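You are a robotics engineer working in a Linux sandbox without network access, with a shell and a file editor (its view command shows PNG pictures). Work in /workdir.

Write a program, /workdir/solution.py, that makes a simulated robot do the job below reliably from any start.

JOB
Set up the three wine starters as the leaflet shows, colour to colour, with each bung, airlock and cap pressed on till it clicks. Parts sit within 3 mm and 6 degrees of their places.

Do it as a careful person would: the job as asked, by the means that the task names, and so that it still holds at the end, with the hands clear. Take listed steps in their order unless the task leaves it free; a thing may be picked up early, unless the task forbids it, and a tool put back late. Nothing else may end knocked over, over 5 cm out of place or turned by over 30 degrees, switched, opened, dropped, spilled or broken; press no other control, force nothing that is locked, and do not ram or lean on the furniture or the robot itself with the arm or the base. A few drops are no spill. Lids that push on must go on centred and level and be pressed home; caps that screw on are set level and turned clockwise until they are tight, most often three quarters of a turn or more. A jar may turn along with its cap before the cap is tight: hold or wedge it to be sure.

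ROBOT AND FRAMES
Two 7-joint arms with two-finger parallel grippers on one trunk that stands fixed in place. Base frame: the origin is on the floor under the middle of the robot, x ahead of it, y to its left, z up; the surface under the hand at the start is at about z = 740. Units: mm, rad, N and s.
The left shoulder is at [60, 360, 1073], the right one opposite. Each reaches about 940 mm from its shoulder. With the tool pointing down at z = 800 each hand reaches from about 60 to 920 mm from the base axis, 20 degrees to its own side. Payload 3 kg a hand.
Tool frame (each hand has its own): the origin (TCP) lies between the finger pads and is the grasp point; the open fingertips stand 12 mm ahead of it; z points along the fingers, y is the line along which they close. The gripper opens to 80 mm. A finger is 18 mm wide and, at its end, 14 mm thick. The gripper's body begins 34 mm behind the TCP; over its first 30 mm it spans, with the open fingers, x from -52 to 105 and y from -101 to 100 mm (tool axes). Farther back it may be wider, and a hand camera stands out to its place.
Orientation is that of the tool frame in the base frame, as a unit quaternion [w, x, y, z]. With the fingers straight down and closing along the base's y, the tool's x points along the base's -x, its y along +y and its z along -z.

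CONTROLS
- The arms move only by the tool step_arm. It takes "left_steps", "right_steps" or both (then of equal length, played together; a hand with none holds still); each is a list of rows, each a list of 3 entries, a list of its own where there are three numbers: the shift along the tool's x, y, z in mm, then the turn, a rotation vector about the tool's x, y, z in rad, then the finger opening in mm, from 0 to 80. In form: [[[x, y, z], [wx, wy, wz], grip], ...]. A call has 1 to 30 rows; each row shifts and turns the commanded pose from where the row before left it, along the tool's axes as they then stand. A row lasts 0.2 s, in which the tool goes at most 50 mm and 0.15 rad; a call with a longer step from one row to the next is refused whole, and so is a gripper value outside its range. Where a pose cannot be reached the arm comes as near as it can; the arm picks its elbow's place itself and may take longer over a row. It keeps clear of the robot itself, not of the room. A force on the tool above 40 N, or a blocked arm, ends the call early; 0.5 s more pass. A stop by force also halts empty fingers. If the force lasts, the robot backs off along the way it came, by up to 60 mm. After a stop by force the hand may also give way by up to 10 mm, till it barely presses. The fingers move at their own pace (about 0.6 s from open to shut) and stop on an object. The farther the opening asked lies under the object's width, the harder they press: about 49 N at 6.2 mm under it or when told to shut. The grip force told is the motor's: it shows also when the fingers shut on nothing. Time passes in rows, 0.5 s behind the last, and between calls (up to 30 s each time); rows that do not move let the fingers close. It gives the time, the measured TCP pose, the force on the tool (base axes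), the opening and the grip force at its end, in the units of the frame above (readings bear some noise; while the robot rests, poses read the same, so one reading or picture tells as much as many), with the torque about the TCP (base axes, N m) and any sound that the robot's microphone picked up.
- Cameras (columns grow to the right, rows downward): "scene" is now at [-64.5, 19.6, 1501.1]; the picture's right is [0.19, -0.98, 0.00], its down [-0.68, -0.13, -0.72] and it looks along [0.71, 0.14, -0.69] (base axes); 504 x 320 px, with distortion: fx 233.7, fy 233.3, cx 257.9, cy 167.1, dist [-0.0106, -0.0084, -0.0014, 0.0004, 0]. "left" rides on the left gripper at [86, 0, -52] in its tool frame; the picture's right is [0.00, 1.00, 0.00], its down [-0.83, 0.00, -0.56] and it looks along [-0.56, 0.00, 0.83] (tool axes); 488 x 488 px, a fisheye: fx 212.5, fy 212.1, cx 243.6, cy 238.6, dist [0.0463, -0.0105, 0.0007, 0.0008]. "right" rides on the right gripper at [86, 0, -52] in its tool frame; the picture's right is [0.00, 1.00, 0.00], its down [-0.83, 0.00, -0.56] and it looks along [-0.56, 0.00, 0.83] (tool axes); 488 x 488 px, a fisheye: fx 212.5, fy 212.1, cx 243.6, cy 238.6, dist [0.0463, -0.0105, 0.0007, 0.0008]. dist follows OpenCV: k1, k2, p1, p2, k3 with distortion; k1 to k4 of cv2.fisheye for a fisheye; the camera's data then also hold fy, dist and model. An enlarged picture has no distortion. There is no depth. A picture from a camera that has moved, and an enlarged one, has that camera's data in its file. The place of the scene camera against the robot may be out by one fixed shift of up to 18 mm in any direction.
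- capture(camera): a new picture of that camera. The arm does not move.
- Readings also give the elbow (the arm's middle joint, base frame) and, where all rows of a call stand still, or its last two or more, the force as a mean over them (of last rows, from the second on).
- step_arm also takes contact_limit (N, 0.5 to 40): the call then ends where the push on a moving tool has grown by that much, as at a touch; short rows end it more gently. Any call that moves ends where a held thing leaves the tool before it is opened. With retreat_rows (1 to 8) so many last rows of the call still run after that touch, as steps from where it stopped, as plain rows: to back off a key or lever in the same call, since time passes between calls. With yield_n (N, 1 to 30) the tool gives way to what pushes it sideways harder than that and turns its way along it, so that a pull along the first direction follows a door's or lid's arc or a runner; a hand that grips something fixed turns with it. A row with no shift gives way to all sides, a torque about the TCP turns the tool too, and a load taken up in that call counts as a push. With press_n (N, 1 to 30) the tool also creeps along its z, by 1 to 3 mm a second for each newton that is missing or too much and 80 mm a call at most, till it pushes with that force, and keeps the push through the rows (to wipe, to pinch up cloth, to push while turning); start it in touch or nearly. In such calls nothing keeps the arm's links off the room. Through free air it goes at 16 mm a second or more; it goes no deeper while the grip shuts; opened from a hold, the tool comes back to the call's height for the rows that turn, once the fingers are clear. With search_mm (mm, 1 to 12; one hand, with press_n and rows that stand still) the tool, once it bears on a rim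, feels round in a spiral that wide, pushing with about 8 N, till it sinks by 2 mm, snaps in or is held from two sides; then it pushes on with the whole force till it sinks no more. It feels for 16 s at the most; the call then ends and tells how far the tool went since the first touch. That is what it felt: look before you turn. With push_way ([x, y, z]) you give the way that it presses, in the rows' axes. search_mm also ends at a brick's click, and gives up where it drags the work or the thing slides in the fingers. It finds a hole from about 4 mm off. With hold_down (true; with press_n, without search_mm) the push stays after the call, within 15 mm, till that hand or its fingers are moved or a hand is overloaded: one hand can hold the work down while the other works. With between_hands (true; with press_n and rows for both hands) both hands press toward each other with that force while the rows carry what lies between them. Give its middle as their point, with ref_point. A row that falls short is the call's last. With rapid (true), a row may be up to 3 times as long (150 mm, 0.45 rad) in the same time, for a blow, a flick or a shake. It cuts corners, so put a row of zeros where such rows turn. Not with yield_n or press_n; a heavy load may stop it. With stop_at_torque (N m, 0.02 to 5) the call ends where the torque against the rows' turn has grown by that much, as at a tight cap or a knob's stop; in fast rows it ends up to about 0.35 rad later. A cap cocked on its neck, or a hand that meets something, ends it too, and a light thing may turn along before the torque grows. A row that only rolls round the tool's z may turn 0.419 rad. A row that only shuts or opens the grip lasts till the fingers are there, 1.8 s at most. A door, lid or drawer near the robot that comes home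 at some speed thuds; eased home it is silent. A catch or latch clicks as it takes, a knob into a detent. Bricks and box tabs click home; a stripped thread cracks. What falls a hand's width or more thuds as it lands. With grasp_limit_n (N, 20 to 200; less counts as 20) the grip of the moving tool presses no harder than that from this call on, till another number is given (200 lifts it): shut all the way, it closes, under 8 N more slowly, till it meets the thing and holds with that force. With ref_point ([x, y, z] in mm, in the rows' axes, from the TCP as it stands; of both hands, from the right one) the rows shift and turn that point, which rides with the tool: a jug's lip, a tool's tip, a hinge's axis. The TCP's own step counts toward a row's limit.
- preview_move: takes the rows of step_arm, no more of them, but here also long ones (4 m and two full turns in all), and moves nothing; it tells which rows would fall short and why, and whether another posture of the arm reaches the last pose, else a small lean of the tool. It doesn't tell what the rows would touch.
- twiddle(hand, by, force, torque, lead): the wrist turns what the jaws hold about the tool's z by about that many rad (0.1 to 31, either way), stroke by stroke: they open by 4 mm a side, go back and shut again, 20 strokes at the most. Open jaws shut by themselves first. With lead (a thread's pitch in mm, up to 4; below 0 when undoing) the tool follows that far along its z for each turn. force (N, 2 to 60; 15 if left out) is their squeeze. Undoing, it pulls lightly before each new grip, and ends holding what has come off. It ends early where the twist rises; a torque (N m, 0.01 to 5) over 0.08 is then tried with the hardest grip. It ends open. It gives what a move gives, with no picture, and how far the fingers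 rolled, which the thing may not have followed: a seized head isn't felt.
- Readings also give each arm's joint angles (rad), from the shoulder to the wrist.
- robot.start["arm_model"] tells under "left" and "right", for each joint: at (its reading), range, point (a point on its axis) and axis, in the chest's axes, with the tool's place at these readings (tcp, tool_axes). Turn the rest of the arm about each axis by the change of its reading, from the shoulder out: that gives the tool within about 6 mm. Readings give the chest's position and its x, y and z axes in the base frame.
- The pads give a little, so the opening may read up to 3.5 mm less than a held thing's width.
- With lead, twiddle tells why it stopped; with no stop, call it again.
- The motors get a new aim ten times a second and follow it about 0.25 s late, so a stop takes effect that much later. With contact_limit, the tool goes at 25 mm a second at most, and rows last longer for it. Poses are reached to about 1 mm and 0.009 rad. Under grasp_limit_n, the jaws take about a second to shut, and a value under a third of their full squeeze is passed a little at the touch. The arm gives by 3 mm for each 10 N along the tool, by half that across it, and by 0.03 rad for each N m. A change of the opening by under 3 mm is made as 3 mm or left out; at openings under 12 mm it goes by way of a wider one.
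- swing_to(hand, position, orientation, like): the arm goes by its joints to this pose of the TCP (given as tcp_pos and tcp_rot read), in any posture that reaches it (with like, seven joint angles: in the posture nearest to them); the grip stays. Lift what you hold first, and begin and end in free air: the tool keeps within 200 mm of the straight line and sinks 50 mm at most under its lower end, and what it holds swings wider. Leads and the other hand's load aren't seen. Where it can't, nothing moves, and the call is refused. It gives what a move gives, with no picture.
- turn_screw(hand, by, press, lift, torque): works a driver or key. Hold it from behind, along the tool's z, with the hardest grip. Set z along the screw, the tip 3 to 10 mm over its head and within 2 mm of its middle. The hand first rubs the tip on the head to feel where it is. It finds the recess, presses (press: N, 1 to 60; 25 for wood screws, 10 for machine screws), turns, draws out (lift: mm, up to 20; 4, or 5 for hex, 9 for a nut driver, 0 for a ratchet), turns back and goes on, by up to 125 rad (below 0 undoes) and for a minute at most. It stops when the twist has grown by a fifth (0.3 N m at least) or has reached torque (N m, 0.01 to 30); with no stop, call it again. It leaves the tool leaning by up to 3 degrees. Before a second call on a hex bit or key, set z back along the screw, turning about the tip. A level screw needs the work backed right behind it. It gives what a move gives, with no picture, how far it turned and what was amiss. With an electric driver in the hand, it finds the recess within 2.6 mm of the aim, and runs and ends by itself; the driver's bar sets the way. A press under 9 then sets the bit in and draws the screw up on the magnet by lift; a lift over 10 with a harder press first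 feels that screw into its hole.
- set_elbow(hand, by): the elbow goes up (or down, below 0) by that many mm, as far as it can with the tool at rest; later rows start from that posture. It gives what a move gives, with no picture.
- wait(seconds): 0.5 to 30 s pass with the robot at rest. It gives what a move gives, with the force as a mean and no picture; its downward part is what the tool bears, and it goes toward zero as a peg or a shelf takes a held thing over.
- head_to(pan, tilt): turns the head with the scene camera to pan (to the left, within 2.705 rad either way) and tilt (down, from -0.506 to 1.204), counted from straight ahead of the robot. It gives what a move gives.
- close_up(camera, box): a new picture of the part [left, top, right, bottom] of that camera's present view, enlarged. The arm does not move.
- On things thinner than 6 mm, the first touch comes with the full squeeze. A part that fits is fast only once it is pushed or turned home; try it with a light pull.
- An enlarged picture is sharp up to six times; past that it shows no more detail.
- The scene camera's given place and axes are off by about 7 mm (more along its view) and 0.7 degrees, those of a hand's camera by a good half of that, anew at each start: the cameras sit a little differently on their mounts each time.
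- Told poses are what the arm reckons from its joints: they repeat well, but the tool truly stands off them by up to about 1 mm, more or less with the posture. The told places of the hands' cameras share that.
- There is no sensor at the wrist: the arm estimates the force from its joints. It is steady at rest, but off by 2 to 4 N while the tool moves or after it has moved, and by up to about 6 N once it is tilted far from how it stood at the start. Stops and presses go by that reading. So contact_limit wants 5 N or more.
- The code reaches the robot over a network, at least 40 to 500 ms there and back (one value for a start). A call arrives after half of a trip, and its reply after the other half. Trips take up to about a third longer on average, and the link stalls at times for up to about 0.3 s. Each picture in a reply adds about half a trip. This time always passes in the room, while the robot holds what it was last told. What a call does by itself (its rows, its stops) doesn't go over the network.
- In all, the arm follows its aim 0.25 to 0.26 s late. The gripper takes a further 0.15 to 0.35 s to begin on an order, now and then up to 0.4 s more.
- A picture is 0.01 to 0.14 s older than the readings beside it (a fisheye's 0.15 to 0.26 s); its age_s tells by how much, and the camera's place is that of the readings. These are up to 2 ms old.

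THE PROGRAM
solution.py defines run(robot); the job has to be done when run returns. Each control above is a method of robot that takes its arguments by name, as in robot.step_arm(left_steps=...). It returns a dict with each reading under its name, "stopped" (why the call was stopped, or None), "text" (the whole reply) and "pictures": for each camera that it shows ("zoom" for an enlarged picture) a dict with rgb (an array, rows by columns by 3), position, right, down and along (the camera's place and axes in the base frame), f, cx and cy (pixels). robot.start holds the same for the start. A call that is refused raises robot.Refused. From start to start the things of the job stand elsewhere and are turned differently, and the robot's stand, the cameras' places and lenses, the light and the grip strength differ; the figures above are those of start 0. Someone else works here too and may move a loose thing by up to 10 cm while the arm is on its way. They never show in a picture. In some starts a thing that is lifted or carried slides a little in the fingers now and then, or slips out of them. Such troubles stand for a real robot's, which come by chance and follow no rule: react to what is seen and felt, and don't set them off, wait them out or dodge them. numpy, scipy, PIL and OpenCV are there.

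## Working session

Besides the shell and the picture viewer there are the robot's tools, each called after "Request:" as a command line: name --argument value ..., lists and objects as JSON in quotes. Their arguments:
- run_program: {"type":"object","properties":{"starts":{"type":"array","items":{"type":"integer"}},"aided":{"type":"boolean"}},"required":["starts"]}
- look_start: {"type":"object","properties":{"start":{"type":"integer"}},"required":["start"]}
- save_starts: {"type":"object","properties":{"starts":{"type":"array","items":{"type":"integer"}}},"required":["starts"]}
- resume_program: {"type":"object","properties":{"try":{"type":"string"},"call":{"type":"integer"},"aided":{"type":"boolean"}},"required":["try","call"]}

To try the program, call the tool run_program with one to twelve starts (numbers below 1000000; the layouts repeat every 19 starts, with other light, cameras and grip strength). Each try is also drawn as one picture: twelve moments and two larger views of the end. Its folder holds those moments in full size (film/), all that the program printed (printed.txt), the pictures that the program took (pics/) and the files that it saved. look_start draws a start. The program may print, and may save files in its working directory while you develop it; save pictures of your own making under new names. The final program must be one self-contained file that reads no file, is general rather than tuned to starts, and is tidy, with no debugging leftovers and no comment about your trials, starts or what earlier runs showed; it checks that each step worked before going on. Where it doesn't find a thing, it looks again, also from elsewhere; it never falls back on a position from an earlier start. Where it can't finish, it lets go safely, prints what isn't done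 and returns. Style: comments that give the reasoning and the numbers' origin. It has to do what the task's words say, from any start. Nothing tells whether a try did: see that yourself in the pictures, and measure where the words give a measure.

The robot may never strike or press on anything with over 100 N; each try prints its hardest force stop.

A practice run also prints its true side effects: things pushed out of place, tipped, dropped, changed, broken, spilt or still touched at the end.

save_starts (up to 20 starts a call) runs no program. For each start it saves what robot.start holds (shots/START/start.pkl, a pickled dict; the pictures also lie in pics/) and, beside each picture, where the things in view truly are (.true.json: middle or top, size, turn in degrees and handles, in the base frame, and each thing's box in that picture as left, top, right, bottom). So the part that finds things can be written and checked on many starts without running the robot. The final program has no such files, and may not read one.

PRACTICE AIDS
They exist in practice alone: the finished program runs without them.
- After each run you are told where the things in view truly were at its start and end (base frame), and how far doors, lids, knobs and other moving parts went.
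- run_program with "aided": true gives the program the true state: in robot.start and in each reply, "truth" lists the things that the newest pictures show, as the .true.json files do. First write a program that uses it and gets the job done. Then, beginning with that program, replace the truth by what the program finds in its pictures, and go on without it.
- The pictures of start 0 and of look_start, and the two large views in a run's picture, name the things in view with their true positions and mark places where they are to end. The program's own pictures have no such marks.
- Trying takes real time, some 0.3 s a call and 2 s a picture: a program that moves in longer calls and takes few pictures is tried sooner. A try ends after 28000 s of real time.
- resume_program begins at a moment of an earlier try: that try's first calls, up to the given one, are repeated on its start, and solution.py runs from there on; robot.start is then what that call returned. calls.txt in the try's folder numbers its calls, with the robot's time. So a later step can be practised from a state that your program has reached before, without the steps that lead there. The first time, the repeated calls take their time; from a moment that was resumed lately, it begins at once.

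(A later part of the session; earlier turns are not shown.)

Request:
run_program --starts '[71,72,73,74,75,76,77,78,79,80,81,82]'

```text
start 71: the program ran to its end; ended at 581 s after 352 calls; force stops 0; side effects: none; picture: runs/054_start71/film.png
truly, at the start (base frame, mm): bottle warming block middle [530.0, -117.0, 770.0], turned -87.0 degrees; damson starter bottle middle [668.0, 231.0, 800.0], turned -162.0 degrees; elderflower starter bottle middle [528.0, 512.0, 800.0], turned 88.0 degrees; bilberry starter bottle middle [766.0, 185.0, 800.0], turned -147.0 degrees; dial thermometer middle [609.0, -317.0, 758.0], turned -69.0 degrees; red bung middle [693.0, -138.0, 779.0], turned -63.0 degrees; red airlock middle [719.0, -66.0, 799.0], turned -63.0 degrees; red airlock cap middle [847.0, 394.0, 748.0], turned 130.0 degrees; yellow bung middle [646.0, -45.0, 779.0], turned -63.0 degrees; yellow airlock middle [743.0, -112.0, 799.0], turned -63.0 degrees; yellow airlock cap middle [601.0, 357.0, 748.0], turned -128.0 degrees; blue bung middle [669.0, -91.0, 779.0], turned -63.0 degrees; blue airlock middle [696.0, -20.0, 799.0], turned -63.0 degrees; blue airlock cap middle [572.0, 209.0, 748.0], turned -25.0 degrees; draining block middle [706.0, -102.0, 760.0], turned -63.0 degrees
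truly, at the end (base frame, mm): bottle warming block middle [531.0, -117.0, 770.0], turned -87.0 degrees; damson starter bottle middle [524.0, -13.0, 824.0], turned -163.0 degrees; elderflower starter bottle middle [528.0, -98.0, 824.0], turned 88.0 degrees; bilberry starter bottle middle [535.0, -183.0, 824.0], turned -146.0 degrees; dial thermometer middle [524.0, -245.0, 790.0], turned -105.0 degrees; red bung middle [524.0, -13.0, 884.0], turned 77.0 degrees; red airlock middle [524.0, -13.0, 916.0], turned -93.0 degrees; red airlock cap middle [524.0, -13.0, 952.0], turned 131.0 degrees; yellow bung middle [528.0, -98.0, 884.0], turned 127.0 degrees; yellow airlock middle [528.0, -98.0, 916.0], turned -153.0 degrees; yellow airlock cap middle [528.0, -98.0, 952.0], turned -124.0 degrees; blue bung middle [535.0, -183.0, 884.0], turned 98.0 degrees; blue airlock middle [535.0, -183.0, 916.0], turned -12.0 degrees; blue airlock cap middle [535.0, -183.0, 952.0], turned -25.0 degrees
The three starters and the thermometer are set up.

start 72: the program ran to its end; ended at 673 s after 353 calls; force stops 0; side effects: none; picture: runs/054_start72/film.png
truly, at the start (base frame, mm): bottle warming block middle [559.0, -23.0, 770.0], turned -91.0 degrees; damson starter bottle middle [675.0, 144.0, 800.0], turned 60.0 degrees; elderflower starter bottle middle [599.0, 418.0, 800.0], turned 94.0 degrees; bilberry starter bottle middle [720.0, 290.0, 800.0], turned 39.0 degrees; dial thermometer middle [758.0, -373.0, 758.0], turned 89.0 degrees; red bung middle [455.0, -358.0, 779.0], turned -92.0 degrees; red airlock middle [512.0, -308.0, 799.0], turned -92.0 degrees; red airlock cap middle [531.0, 225.0, 748.0], turned -115.0 degrees; yellow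 bung middle [458.0, -254.0, 779.0], turned -92.0 degrees; yellow airlock middle [511.0, -360.0, 799.0], turned -92.0 degrees; yellow airlock cap middle [615.0, 267.0, 748.0], turned -78.0 degrees; blue bung middle [456.0, -306.0, 779.0], turned -92.0 degrees; blue airlock middle [514.0, -256.0, 799.0], turned -92.0 degrees; blue airlock cap middle [444.0, 108.0, 748.0], turned -33.0 degrees; draining block middle [484.0, -333.0, 760.0], turned -92.0 degrees; leaflet middle [885.0, 76.0, 873.0], turned -92.0 degrees
truly, at the end (base frame, mm): bottle warming block middle [559.0, -23.0, 770.0], turned -91.0 degrees; damson starter bottle middle [560.0, 81.0, 824.0], turned 62.0 degrees; elderflower starter bottle middle [559.0, -3.0, 824.0], turned 95.0 degrees; bilberry starter bottle middle [558.0, -88.0, 824.0], turned 40.0 degrees; dial thermometer middle [542.0, -149.0, 790.0], turned -25.0 degrees; red bung middle [560.0, 81.0, 884.0], turned 74.0 degrees; red airlock middle [560.0, 81.0, 916.0], turned -161.0 degrees; red airlock cap middle [560.0, 81.0, 952.0], turned -165.0 degrees; yellow bung middle [559.0, -3.0, 884.0], turned 167.0 degrees; yellow airlock middle [559.0, -3.0, 916.0], turned -162.0 degrees; yellow airlock cap middle [559.0, -3.0, 952.0], turned -78.0 degrees; blue bung middle [558.0, -88.0, 884.0], turned 136.0 degrees; blue airlock middle [558.0, -88.0, 916.0], turned -112.0 degrees; blue airlock cap middle [558.0, -88.0, 952.0], turned -154.0 degrees; draining block middle [484.0, -333.0, 760.0], turned -92.0 degrees
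The three starters and the thermometer are set up.

start 73: the program ran to its end; ended at 630 s after 324 calls; force stops 0; side effects: none; picture: runs/054_start73/film.png
truly, at the start (base frame, mm): bottle warming block middle [588.0, 17.0, 770.0], turned -3.0 degrees; damson starter bottle middle [825.0, 98.0, 800.0], turned 8.0 degrees; elderflower starter bottle middle [779.0, 269.0, 800.0], turned -104.0 degrees; bilberry starter bottle middle [627.0, 326.0, 800.0], turned -22.0 degrees; dial thermometer middle [636.0, -550.0, 758.0], turned 46.0 degrees; red bung middle [552.0, -327.0, 779.0], turned -61.0 degrees; red airlock middle [577.0, -254.0, 799.0], turned -61.0 degrees; red airlock cap middle [610.0, 238.0, 748.0], turned 167.0 degrees; yellow bung middle [503.0, -236.0, 779.0], turned -61.0 degrees; yellow airlock middle [602.0, -300.0, 799.0], turned -61.0 degrees; yellow airlock cap middle [729.0, -141.0, 748.0], turned -15.0 degrees; blue bung middle [527.0, -281.0, 779.0], turned -61.0 degrees; blue airlock middle [552.0, -209.0, 799.0], turned -61.0 degrees; blue airlock cap middle [659.0, -130.0, 748.0], turned 31.0 degrees; draining block middle [565.0, -291.0, 760.0], turned -61.0 degrees
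truly, at the end (base frame, mm): bottle warming block middle [588.0, 17.0, 770.0], turned -3.0 degrees; damson starter bottle middle [484.0, 22.0, 824.0], turned -110.0 degrees; elderflower starter bottle middle [568.0, 18.0, 824.0], turned -105.0 degrees; bilberry starter bottle middle [653.0, 14.0, 824.0], turned -21.0 degrees; dial thermometer middle [713.0, -4.0, 790.0], turned -96.0 degrees; red bung middle [484.0, 22.0, 884.0], turned 72.0 degrees; red airlock middle [484.0, 22.0, 916.0], turned -133.0 degrees; red airlock cap middle [484.0, 22.0, 952.0], turned 4.0 degrees; yellow bung middle [568.0, 18.0, 884.0], turned -19.0 degrees; yellow airlock middle [568.0, 18.0, 916.0], turned 48.0 degrees; yellow airlock cap middle [568.0, 18.0, 952.0], turned -15.0 degrees; blue bung middle [653.0, 14.0, 884.0], turned -45.0 degrees; blue airlock middle [653.0, 14.0, 916.0], turned -120.0 degrees; blue airlock cap middle [653.0, 14.0, 952.0], turned -58.0 degrees; draining block middle [564.0, -291.0, 760.0], turned -61.0 degrees
The three starters and the thermometer are set up.

start 74: the program ran to its end; ended at 674 s after 360 calls; force stops 0; side effects: none; picture: runs/054_start74/film.png
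truly, at the start (base frame, mm): bottle warming block middle [425.0, 67.0, 770.0], turned -172.0 degrees; damson starter bottle middle [451.0, 231.0, 800.0], turned 111.0 degrees; elderflower starter bottle middle [722.0, 423.0, 800.0], turned -162.0 degrees; bilberry starter bottle middle [711.0, 167.0, 800.0], turned -91.0 degrees; dial thermometer middle [602.0, 13.0, 758.0], turned 64.0 degrees; red bung middle [581.0, -288.0, 779.0], turned -83.0 degrees; red airlock middle [630.0, -230.0, 799.0], turned -83.0 degrees; red airlock cap middle [607.0, 412.0, 748.0], turned 15.0 degrees; yellow bung middle [569.0, -185.0, 779.0], turned -83.0 degrees; yellow airlock middle [637.0, -281.0, 799.0], turned -83.0 degrees; yellow airlock cap middle [713.0, 66.0, 748.0], turned 177.0 degrees; blue bung middle [575.0, -236.0, 779.0], turned -83.0 degrees; blue airlock middle [624.0, -178.0, 799.0], turned -83.0 degrees; blue airlock cap middle [390.0, 453.0, 748.0], turned 102.0 degrees; draining block middle [606.0, -259.0, 760.0], turned -83.0 degrees; leaflet middle [918.0, 26.0, 873.0], turned -93.0 degrees
truly, at the end (base frame, mm): bottle warming block middle [425.0, 67.0, 770.0], turned -172.0 degrees; damson starter bottle middle [529.0, 81.0, 824.0], turned -20.0 degrees; elderflower starter bottle middle [444.0, 70.0, 824.0], turned -163.0 degrees; bilberry starter bottle middle [359.0, 59.0, 824.0], turned 9.0 degrees; dial thermometer middle [298.0, 65.0, 790.0], turned -113.0 degrees; red bung middle [529.0, 81.0, 884.0], turned 75.0 degrees; red airlock middle [529.0, 81.0, 916.0], turned -163.0 degrees; red airlock cap middle [529.0, 81.0, 952.0], turned 35.0 degrees; yellow bung middle [444.0, 70.0, 884.0], turned -22.0 degrees; yellow airlock middle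 [444.0, 70.0, 916.0], turned -83.0 degrees; yellow airlock cap middle [444.0, 70.0, 952.0], turned 177.0 degrees; blue bung middle [359.0, 59.0, 884.0], turned 6.0 degrees; blue airlock middle [359.0, 59.0, 916.0], turned 177.0 degrees; blue airlock cap middle [359.0, 59.0, 952.0], turned 82.0 degrees
The three starters and the thermometer are set up.

start 75: the program ran to its end; ended at 732 s after 385 calls; force stops 0; side effects: none; picture: runs/054_start75/film.png
truly, at the start (base frame, mm): bottle warming block middle [567.0, 70.0, 770.0], turned -75.0 degrees; damson starter bottle middle [537.0, 317.0, 800.0], turned 108.0 degrees; elderflower starter bottle middle [442.0, 459.0, 800.0], turned -30.0 degrees; bilberry starter bottle middle [665.0, 412.0, 800.0], turned 54.0 degrees; dial thermometer middle [729.0, -303.0, 758.0], turned -32.0 degrees; red bung middle [430.0, -241.0, 779.0], turned -116.0 degrees; red airlock middle [503.0, -218.0, 799.0], turned -116.0 degrees; red airlock cap middle [334.0, 177.0, 748.0], turned 75.0 degrees; yellow bung middle [476.0, -147.0, 779.0], turned -116.0 degrees; yellow airlock middle [481.0, -265.0, 799.0], turned -116.0 degrees; yellow airlock cap middle [698.0, 59.0, 748.0], turned -91.0 degrees; blue bung middle [453.0, -194.0, 779.0], turned -116.0 degrees; blue airlock middle [526.0, -172.0, 799.0], turned -116.0 degrees; blue airlock cap middle [411.0, 238.0, 748.0], turned -70.0 degrees; draining block middle [467.0, -230.0, 760.0], turned -116.0 degrees
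truly, at the end (base frame, mm): bottle warming block middle [567.0, 70.0, 770.0], turned -75.0 degrees; damson starter bottle middle [539.0, 170.0, 824.0], turned 87.0 degrees; elderflower starter bottle middle [562.0, 90.0, 824.0], turned 169.0 degrees; bilberry starter bottle middle [584.0, 7.0, 824.0], turned 55.0 degrees; dial thermometer middle [586.0, -55.0, 790.0], turned -33.0 degrees; red bung middle [539.0, 170.0, 884.0], turned 44.0 degrees; red airlock middle [539.0, 170.0, 916.0], turned 84.0 degrees; red airlock cap middle [539.0, 170.0, 952.0], turned 75.0 degrees; yellow bung middle [562.0, 90.0, 884.0], turned 134.0 degrees; yellow airlock middle [562.0, 90.0, 916.0], turned -117.0 degrees; yellow airlock cap middle [562.0, 90.0, 952.0], turned -94.0 degrees; blue bung middle [584.0, 7.0, 884.0], turned 101.0 degrees; blue airlock middle [584.0, 7.0, 916.0], turned 33.0 degrees; blue airlock cap middle [584.0, 7.0, 952.0], turned -71.0 degrees; draining block middle [467.0, -230.0, 760.0], turned -116.0 degrees
Trying again: the yellow cap is not where it was.
The three starters and the thermometer are set up.

start 76: the program ran to its end; ended at 721 s after 386 calls; force stops 0; side effects: none; picture: runs/054_start76/film.png
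truly, at the start (base frame, mm): bottle warming block middle [619.0, 134.0, 770.0], turned -93.0 degrees; damson starter bottle middle [839.0, 176.0, 800.0], turned -88.0 degrees; elderflower starter bottle middle [625.0, 453.0, 800.0], turned -47.0 degrees; bilberry starter bottle middle [736.0, 85.0, 800.0], turned 55.0 degrees; dial thermometer middle [803.0, -147.0, 764.0], turned -101.0 degrees; red bung middle [598.0, -184.0, 779.0], turned -63.0 degrees; red airlock middle [625.0, -112.0, 799.0], turned -63.0 degrees; red airlock cap middle [717.0, 250.0, 748.0], turned -77.0 degrees; yellow bung middle [551.0, -91.0, 779.0], turned -63.0 degrees; yellow airlock middle [648.0, -159.0, 799.0], turned -63.0 degrees; yellow airlock cap middle [810.0, 487.0, 748.0], turned 164.0 degrees; blue bung middle [575.0, -138.0, 779.0], turned -63.0 degrees; blue airlock middle [601.0, -66.0, 799.0], turned -63.0 degrees; blue airlock cap middle [786.0, 331.0, 748.0], turned -72.0 degrees; draining block middle [612.0, -148.0, 760.0], turned -63.0 degrees
truly, at the end (base frame, mm): bottle warming block middle [619.0, 134.0, 770.0], turned -93.0 degrees; damson starter bottle middle [623.0, 237.0, 824.0], turned 123.0 degrees; elderflower starter bottle middle [621.0, 153.0, 824.0], turned -47.0 degrees; bilberry starter bottle middle [617.0, 67.0, 824.0], turned 53.0 degrees; dial thermometer middle [599.0, 8.0, 790.0], turned -10.0 degrees; red bung middle [623.0, 237.0, 884.0], turned -141.0 degrees; red airlock middle [623.0, 237.0, 916.0], turned -112.0 degrees; red airlock cap middle [623.0, 237.0, 952.0], turned -76.0 degrees; yellow bung middle [621.0, 153.0, 884.0], turned -15.0 degrees; yellow airlock middle [621.0, 153.0, 916.0], turned -13.0 degrees; yellow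 airlock cap middle [621.0, 153.0, 952.0], turned 164.0 degrees; blue bung middle [617.0, 67.0, 884.0], turned -64.0 degrees; blue airlock middle [617.0, 67.0, 916.0], turned -154.0 degrees; blue airlock cap middle [617.0, 67.0, 952.0], turned -72.0 degrees
The three starters and the thermometer are set up.

start 77: the program ran to its end; ended at 654 s after 364 calls; force stops 0; side effects: none; picture: runs/054_start77/film.png
truly, at the start (base frame, mm): bottle warming block middle [506.0, 65.0, 770.0], turned 7.0 degrees; damson starter bottle middle [774.0, 186.0, 800.0], turned -7.0 degrees; elderflower starter bottle middle [565.0, 384.0, 800.0], turned 59.0 degrees; bilberry starter bottle middle [645.0, 210.0, 800.0], turned 110.0 degrees; dial thermometer middle [449.0, -49.0, 764.0], turned -89.0 degrees; red bung middle [547.0, -352.0, 779.0], turned -96.0 degrees; red airlock middle [608.0, -306.0, 799.0], turned -96.0 degrees; red airlock cap middle [551.0, 234.0, 748.0], turned 96.0 degrees; yellow bung middle [558.0, -249.0, 779.0], turned -96.0 degrees; yellow airlock middle [603.0, -358.0, 799.0], turned -96.0 degrees; yellow airlock cap middle [697.0, -59.0, 748.0], turned -71.0 degrees; blue bung middle [553.0, -301.0, 779.0], turned -96.0 degrees; blue airlock middle [614.0, -255.0, 799.0], turned -96.0 degrees; blue airlock cap middle [697.0, 379.0, 748.0], turned -59.0 degrees; draining block middle [578.0, -329.0, 760.0], turned -96.0 degrees
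truly, at the end (base frame, mm): bottle warming block middle [506.0, 65.0, 770.0], turned 7.0 degrees; damson starter bottle middle [402.0, 52.0, 824.0], turned -8.0 degrees; elderflower starter bottle middle [487.0, 61.0, 824.0], turned 60.0 degrees; bilberry starter bottle middle [571.0, 72.0, 824.0], turned 108.0 degrees; dial thermometer middle [633.0, 65.0, 790.0], turned 80.0 degrees; red bung middle [402.0, 52.0, 884.0], turned 75.0 degrees; red airlock middle [402.0, 52.0, 916.0], turned 64.0 degrees; red airlock cap middle [402.0, 52.0, 952.0], turned 96.0 degrees; yellow bung middle [487.0, 61.0, 884.0], turned 164.0 degrees; yellow airlock middle [487.0, 61.0, 916.0], turned 14.0 degrees; yellow airlock cap middle [487.0, 61.0, 952.0], turned -73.0 degrees; blue bung middle [571.0, 72.0, 884.0], turned -57.0 degrees; blue airlock middle [571.0, 72.0, 916.0], turned 174.0 degrees; blue airlock cap middle [571.0, 72.0, 952.0], turned -60.0 degrees; draining block middle [578.0, -329.0, 760.0], turned -96.0 degrees
The three starters and the thermometer are set up.

start 78: the program ran to its end; ended at 709 s after 373 calls; force stops 0; side effects: none; picture: runs/054_start78/film.png
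truly, at the start (base frame, mm): bottle warming block middle [425.0, 94.0, 770.0], turned 96.0 degrees; damson starter bottle middle [638.0, 320.0, 800.0], turned 70.0 degrees; elderflower starter bottle middle [429.0, 497.0, 800.0], turned -65.0 degrees; bilberry starter bottle middle [352.0, 357.0, 800.0], turned 128.0 degrees; dial thermometer middle [370.0, -146.0, 758.0], turned -51.0 degrees; red bung middle [620.0, -173.0, 779.0], turned -85.0 degrees; red airlock middle [671.0, -116.0, 799.0], turned -85.0 degrees; red airlock cap middle [587.0, 86.0, 748.0], turned 143.0 degrees; yellow bung middle [610.0, -69.0, 779.0], turned -85.0 degrees; yellow airlock middle [675.0, -168.0, 799.0], turned -85.0 degrees; yellow airlock cap middle [805.0, 363.0, 748.0], turned -20.0 degrees; blue bung middle [615.0, -121.0, 779.0], turned -85.0 degrees; blue airlock middle [666.0, -64.0, 799.0], turned -85.0 degrees; blue airlock cap middle [551.0, 174.0, 748.0], turned 96.0 degrees; draining block middle [645.0, -144.0, 760.0], turned -85.0 degrees; leaflet middle [885.0, 70.0, 873.0], turned -96.0 degrees
truly, at the end (base frame, mm): bottle warming block middle [425.0, 94.0, 770.0], turned 96.0 degrees; damson starter bottle middle [436.0, -10.0, 824.0], turned 70.0 degrees; elderflower starter bottle middle [428.0, 75.0, 824.0], turned -54.0 degrees; bilberry starter bottle middle [419.0, 159.0, 824.0], turned 119.0 degrees; dial thermometer middle [427.0, 221.0, 790.0], turned -157.0 degrees; red bung middle [436.0, -10.0, 884.0], turned -105.0 degrees; red airlock middle [436.0, -10.0, 916.0], turned -125.0 degrees; red airlock cap middle [436.0, -10.0, 952.0], turned 142.0 degrees; yellow bung middle [428.0, 75.0, 884.0], turned 135.0 degrees; yellow airlock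 middle [428.0, 75.0, 916.0], turned -165.0 degrees; yellow airlock cap middle [428.0, 75.0, 952.0], turned -20.0 degrees; blue bung middle [419.0, 159.0, 884.0], turned 97.0 degrees; blue airlock middle [419.0, 159.0, 916.0], turned -176.0 degrees; blue airlock cap middle [419.0, 159.0, 952.0], turned 57.0 degrees
Trying again: the yellow cap is not where it was.
The three starters and the thermometer are set up.

start 79: the program ran to its end; ended at 582 s after 346 calls; force stops 0; side effects: none; picture: runs/054_start79/film.png
truly, at the start (base frame, mm): bottle warming block middle [469.0, 92.0, 770.0], turned 133.0 degrees; damson starter bottle middle [707.0, 68.0, 800.0], turned 84.0 degrees; elderflower starter bottle middle [554.0, 588.0, 800.0], turned 0.0 degrees; bilberry starter bottle middle [448.0, 369.0, 800.0], turned -150.0 degrees; dial thermometer middle [759.0, -57.0, 758.0], turned 160.0 degrees; red bung middle [450.0, -224.0, 779.0], turned -56.0 degrees; red airlock middle [468.0, -150.0, 799.0], turned -56.0 degrees; red airlock cap middle [535.0, 476.0, 748.0], turned -67.0 degrees; yellow bung middle [392.0, -138.0, 779.0], turned -56.0 degrees; yellow airlock middle [497.0, -193.0, 799.0], turned -56.0 degrees; yellow airlock cap middle [663.0, 277.0, 748.0], turned 129.0 degrees; blue bung middle [421.0, -181.0, 779.0], turned -56.0 degrees; blue airlock middle [439.0, -107.0, 799.0], turned -56.0 degrees; blue airlock cap middle [738.0, 339.0, 748.0], turned -76.0 degrees; draining block middle [459.0, -187.0, 760.0], turned -56.0 degrees
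truly, at the end (base frame, mm): bottle warming block middle [469.0, 92.0, 770.0], turned 133.0 degrees; damson starter bottle middle [539.0, 16.0, 824.0], turned 83.0 degrees; elderflower starter bottle middle [482.0, 79.0, 824.0], turned 1.0 degrees; bilberry starter bottle middle [425.0, 141.0, 824.0], turned 160.0 degrees; dial thermometer middle [393.0, 195.0, 790.0], turned 17.0 degrees; red bung middle [539.0, 16.0, 884.0], turned -106.0 degrees; red airlock middle [539.0, 16.0, 916.0], turned -37.0 degrees; red airlock cap middle [539.0, 16.0, 952.0], turned -71.0 degrees; yellow bung middle [482.0, 79.0, 884.0], turned -14.0 degrees; yellow airlock middle [482.0, 79.0, 916.0], turned 25.0 degrees; yellow airlock cap middle [482.0, 79.0, 952.0], turned 130.0 degrees; blue bung middle [425.0, 141.0, 884.0], turned 94.0 degrees; blue airlock middle [425.0, 141.0, 916.0], turned -116.0 degrees; blue airlock cap middle [425.0, 141.0, 952.0], turned 73.0 degrees
The three starters and the thermometer are set up.

start 80: the program ran to its end; ended at 684 s after 377 calls; force stops 0; side effects: none; picture: runs/054_start80/film.png
truly, at the start (base frame, mm): bottle warming block middle [523.0, 246.0, 770.0], turned 89.0 degrees; damson starter bottle middle [690.0, 176.0, 800.0], turned -28.0 degrees; elderflower starter bottle middle [571.0, 642.0, 800.0], turned 127.0 degrees; bilberry starter bottle middle [498.0, 514.0, 800.0], turned -66.0 degrees; dial thermometer middle [683.0, 50.0, 758.0], turned -61.0 degrees; red bung middle [476.0, -162.0, 779.0], turned -95.0 degrees; red airlock middle [536.0, -115.0, 799.0], turned -95.0 degrees; red airlock cap middle [711.0, 584.0, 748.0], turned 43.0 degrees; yellow bung middle [485.0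, -59.0, 779.0], turned -95.0 degrees; yellow airlock middle [532.0, -167.0, 799.0], turned -95.0 degrees; yellow airlock cap middle [637.0, 429.0, 748.0], turned 39.0 degrees; blue bung middle [481.0, -110.0, 779.0], turned -95.0 degrees; blue airlock middle [541.0, -63.0, 799.0], turned -95.0 degrees; blue airlock cap middle [370.0, 497.0, 748.0], turned -160.0 degrees; draining block middle [506.0, -139.0, 760.0], turned -95.0 degrees
truly, at the end (base frame, mm): bottle warming block middle [523.0, 246.0, 770.0], turned 89.0 degrees; damson starter bottle middle [521.0, 144.0, 824.0], turned -27.0 degrees; elderflower starter bottle middle [523.0, 229.0, 824.0], turned 127.0 degrees; bilberry starter bottle middle [524.0, 313.0, 824.0], turned -66.0 degrees; dial thermometer middle [540.0, 373.0, 790.0], turned -138.0 degrees; red bung middle [521.0, 144.0, 884.0], turned 46.0 degrees; red airlock middle [521.0, 144.0, 916.0], turned -116.0 degrees; red airlock cap middle [521.0, 144.0, 952.0], turned 44.0 degrees; yellow bung middle [523.0, 229.0, 884.0], turned -15.0 degrees; yellow airlock middle [523.0, 229.0, 916.0], turned -116.0 degrees; yellow airlock cap middle [523.0, 229.0, 952.0], turned 68.0 degrees; blue bung middle [524.0, 313.0, 884.0], turned 97.0 degrees; blue airlock middle [524.0, 313.0, 916.0], turned -45.0 degrees; blue airlock cap middle [524.0, 313.0, 952.0], turned -179.0 degrees
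Trying again: the yellow cap is not where it was.
Trying again: the right hand did not get there: out of reach.
The three starters and the thermometer are set up.

start 81: the program ran to its end; ended at 709 s after 357 calls; force stops 0; side effects: none; picture: runs/054_start81/film.png
truly, at the start (base frame, mm): bottle warming block middle [484.0, 150.0, 770.0], turned 85.0 degrees; damson starter bottle middle [629.0, 117.0, 800.0], turned 97.0 degrees; elderflower starter bottle middle [727.0, 423.0, 800.0], turned 124.0 degrees; bilberry starter bottle middle [553.0, 368.0, 800.0], turned 11.0 degrees; dial thermometer middle [537.0, -252.0, 764.0], turned -89.0 degrees; red bung middle [439.0, -243.0, 779.0], turned -97.0 degrees; red airlock middle [501.0, -198.0, 799.0], turned -97.0 degrees; red airlock cap middle [650.0, 431.0, 748.0], turned 172.0 degrees; yellow bung middle [451.0, -140.0, 779.0], turned -97.0 degrees; yellow airlock middle [494.0, -250.0, 799.0], turned -97.0 degrees; yellow airlock cap middle [573.0, 470.0, 748.0], turned -36.0 degrees; blue bung middle [445.0, -191.0, 779.0], turned -97.0 degrees; blue airlock middle [507.0, -146.0, 799.0], turned -97.0 degrees; blue airlock cap middle [672.0, 288.0, 748.0], turned -105.0 degrees; draining block middle [470.0, -220.0, 760.0], turned -97.0 degrees; leaflet middle [874.0, 72.0, 873.0], turned -89.0 degrees
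truly, at the end (base frame, mm): bottle warming block middle [484.0, 150.0, 770.0], turned 85.0 degrees; damson starter bottle middle [474.0, 45.0, 824.0], turned 96.0 degrees; elderflower starter bottle middle [483.0, 129.0, 824.0], turned 123.0 degrees; bilberry starter bottle middle [489.0, 215.0, 824.0], turned 13.0 degrees; dial thermometer middle [510.0, 274.0, 790.0], turned 121.0 degrees; red bung middle [474.0, 45.0, 884.0], turned -98.0 degrees; red airlock middle [474.0, 45.0, 916.0], turned -117.0 degrees; red airlock cap middle [474.0, 45.0, 952.0], turned 172.0 degrees; yellow bung middle [483.0, 129.0, 884.0], turned 141.0 degrees; yellow airlock middle [483.0, 129.0, 916.0], turned -116.0 degrees; yellow airlock cap middle [483.0, 129.0, 952.0], turned -36.0 degrees; blue bung middle [489.0, 215.0, 884.0], turned 95.0 degrees; blue airlock middle [489.0, 215.0, 916.0], turned 123.0 degrees; blue airlock cap middle [489.0, 215.0, 952.0], turned -104.0 degrees; draining block middle [469.0, -222.0, 760.0], turned -96.0 degrees
The three starters and the thermometer are set up.

start 82: the program ran to its end; ended at 777 s after 368 calls; force stops 0; side effects: none; picture: runs/054_start82/film.png
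truly, at the start (base frame, mm): bottle warming block middle [595.0, 72.0, 770.0], turned -8.0 degrees; damson starter bottle middle [482.0, 475.0, 800.0], turned 178.0 degrees; elderflower starter bottle middle [463.0, 332.0, 800.0], turned -7.0 degrees; bilberry starter bottle middle [786.0, 304.0, 800.0], turned 157.0 degrees; dial thermometer middle [785.0, -247.0, 758.0], turned 65.0 degrees; red bung middle [656.0, -173.0, 779.0], turned -70.0 degrees; red airlock middle [691.0, -105.0, 799.0], turned -70.0 degrees; red airlock cap middle [455.0, 222.0, 748.0], turned -11.0 degrees; yellow bung middle [621.0, -75.0, 779.0], turned -70.0 degrees; yellow airlock middle [708.0, -154.0, 799.0], turned -70.0 degrees; yellow airlock cap middle [601.0, 507.0, 748.0], turned 175.0 degrees; blue bung middle [638.0, -124.0, 779.0], turned -70.0 degrees; blue airlock middle [674.0, -56.0, 799.0], turned -70.0 degrees; blue airlock cap middle [565.0, 221.0, 748.0], turned 179.0 degrees; draining block middle [673.0, -139.0, 760.0], turned -70.0 degrees
truly, at the end (base frame, mm): bottle warming block middle [595.0, 72.0, 770.0], turned -8.0 degrees; damson starter bottle middle [491.0, 86.0, 824.0], turned -172.0 degrees; elderflower starter bottle middle [576.0, 74.0, 824.0], turned 23.0 degrees; bilberry starter bottle middle [661.0, 63.0, 824.0], turned 157.0 degrees; dial thermometer middle [718.0, 40.0, 790.0], turned 6.0 degrees; red bung middle [491.0, 86.0, 884.0], turned 71.0 degrees; red airlock middle [491.0, 86.0, 916.0], turned 50.0 degrees; red airlock cap middle [491.0, 86.0, 952.0], turned -61.0 degrees; yellow bung middle [576.0, 74.0, 884.0], turned -18.0 degrees; yellow airlock middle [576.0, 74.0, 916.0], turned 50.0 degrees; yellow airlock cap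 middle [576.0, 74.0, 952.0], turned 175.0 degrees; blue bung middle [661.0, 63.0, 884.0], turned 90.0 degrees; blue airlock middle [661.0, 63.0, 916.0], turned -121.0 degrees; blue airlock cap middle [661.0, 63.0, 952.0], turned -180.0 degrees
Trying again: the yellow cap is not where it was.
The three starters and the thermometer are set up.
```

View /workdir/runs/054_start80/film.png

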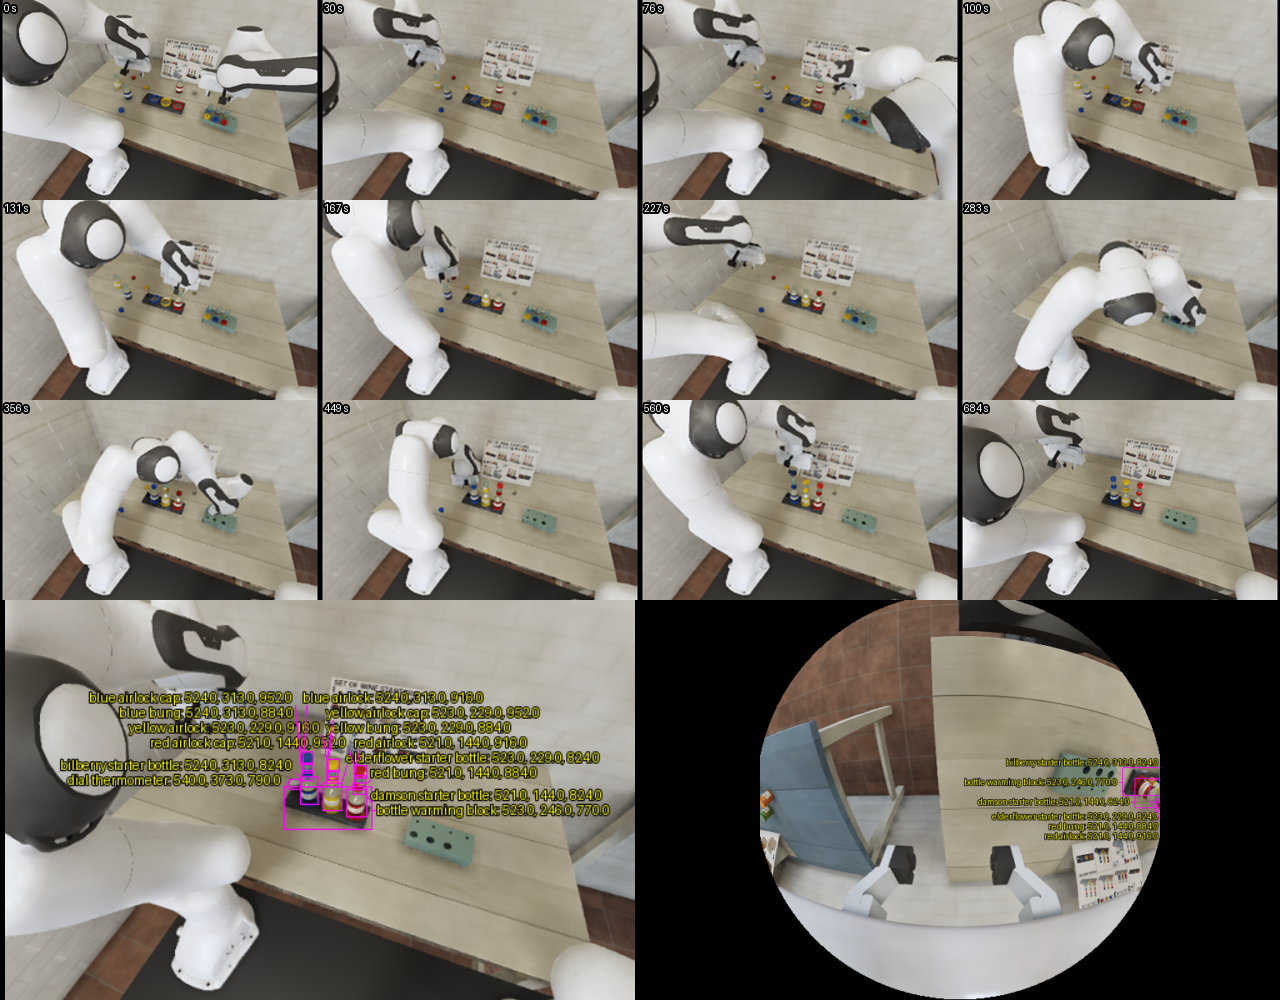

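```bash
cd /workdir && cmp solution.py runs/054_start71/solution.py && echo SAME; grep -n "open(\|pickle\|truth" solution.py; cat runs/054_start*/printed.txt | sort | uniq -c; cat runs/040_start*/printed.txt | cut -c1-120 | sort | uniq -c
```

```text
SAME
     12 The three starters and the thermometer are set up.
      1 Trying again: the right hand did not get there: out of reach.
      4 Trying again: the yellow cap is not where it was.
     12 The three starters and the thermometer are set up.
      1 Trying again: the blue bottle does not show in the fingers.
      1 Trying again: the blue cap is not where it was.
      1 Trying again: the left hand did not get there: stopped in row 13 (left hand): the held thing left the tool; the commande
```

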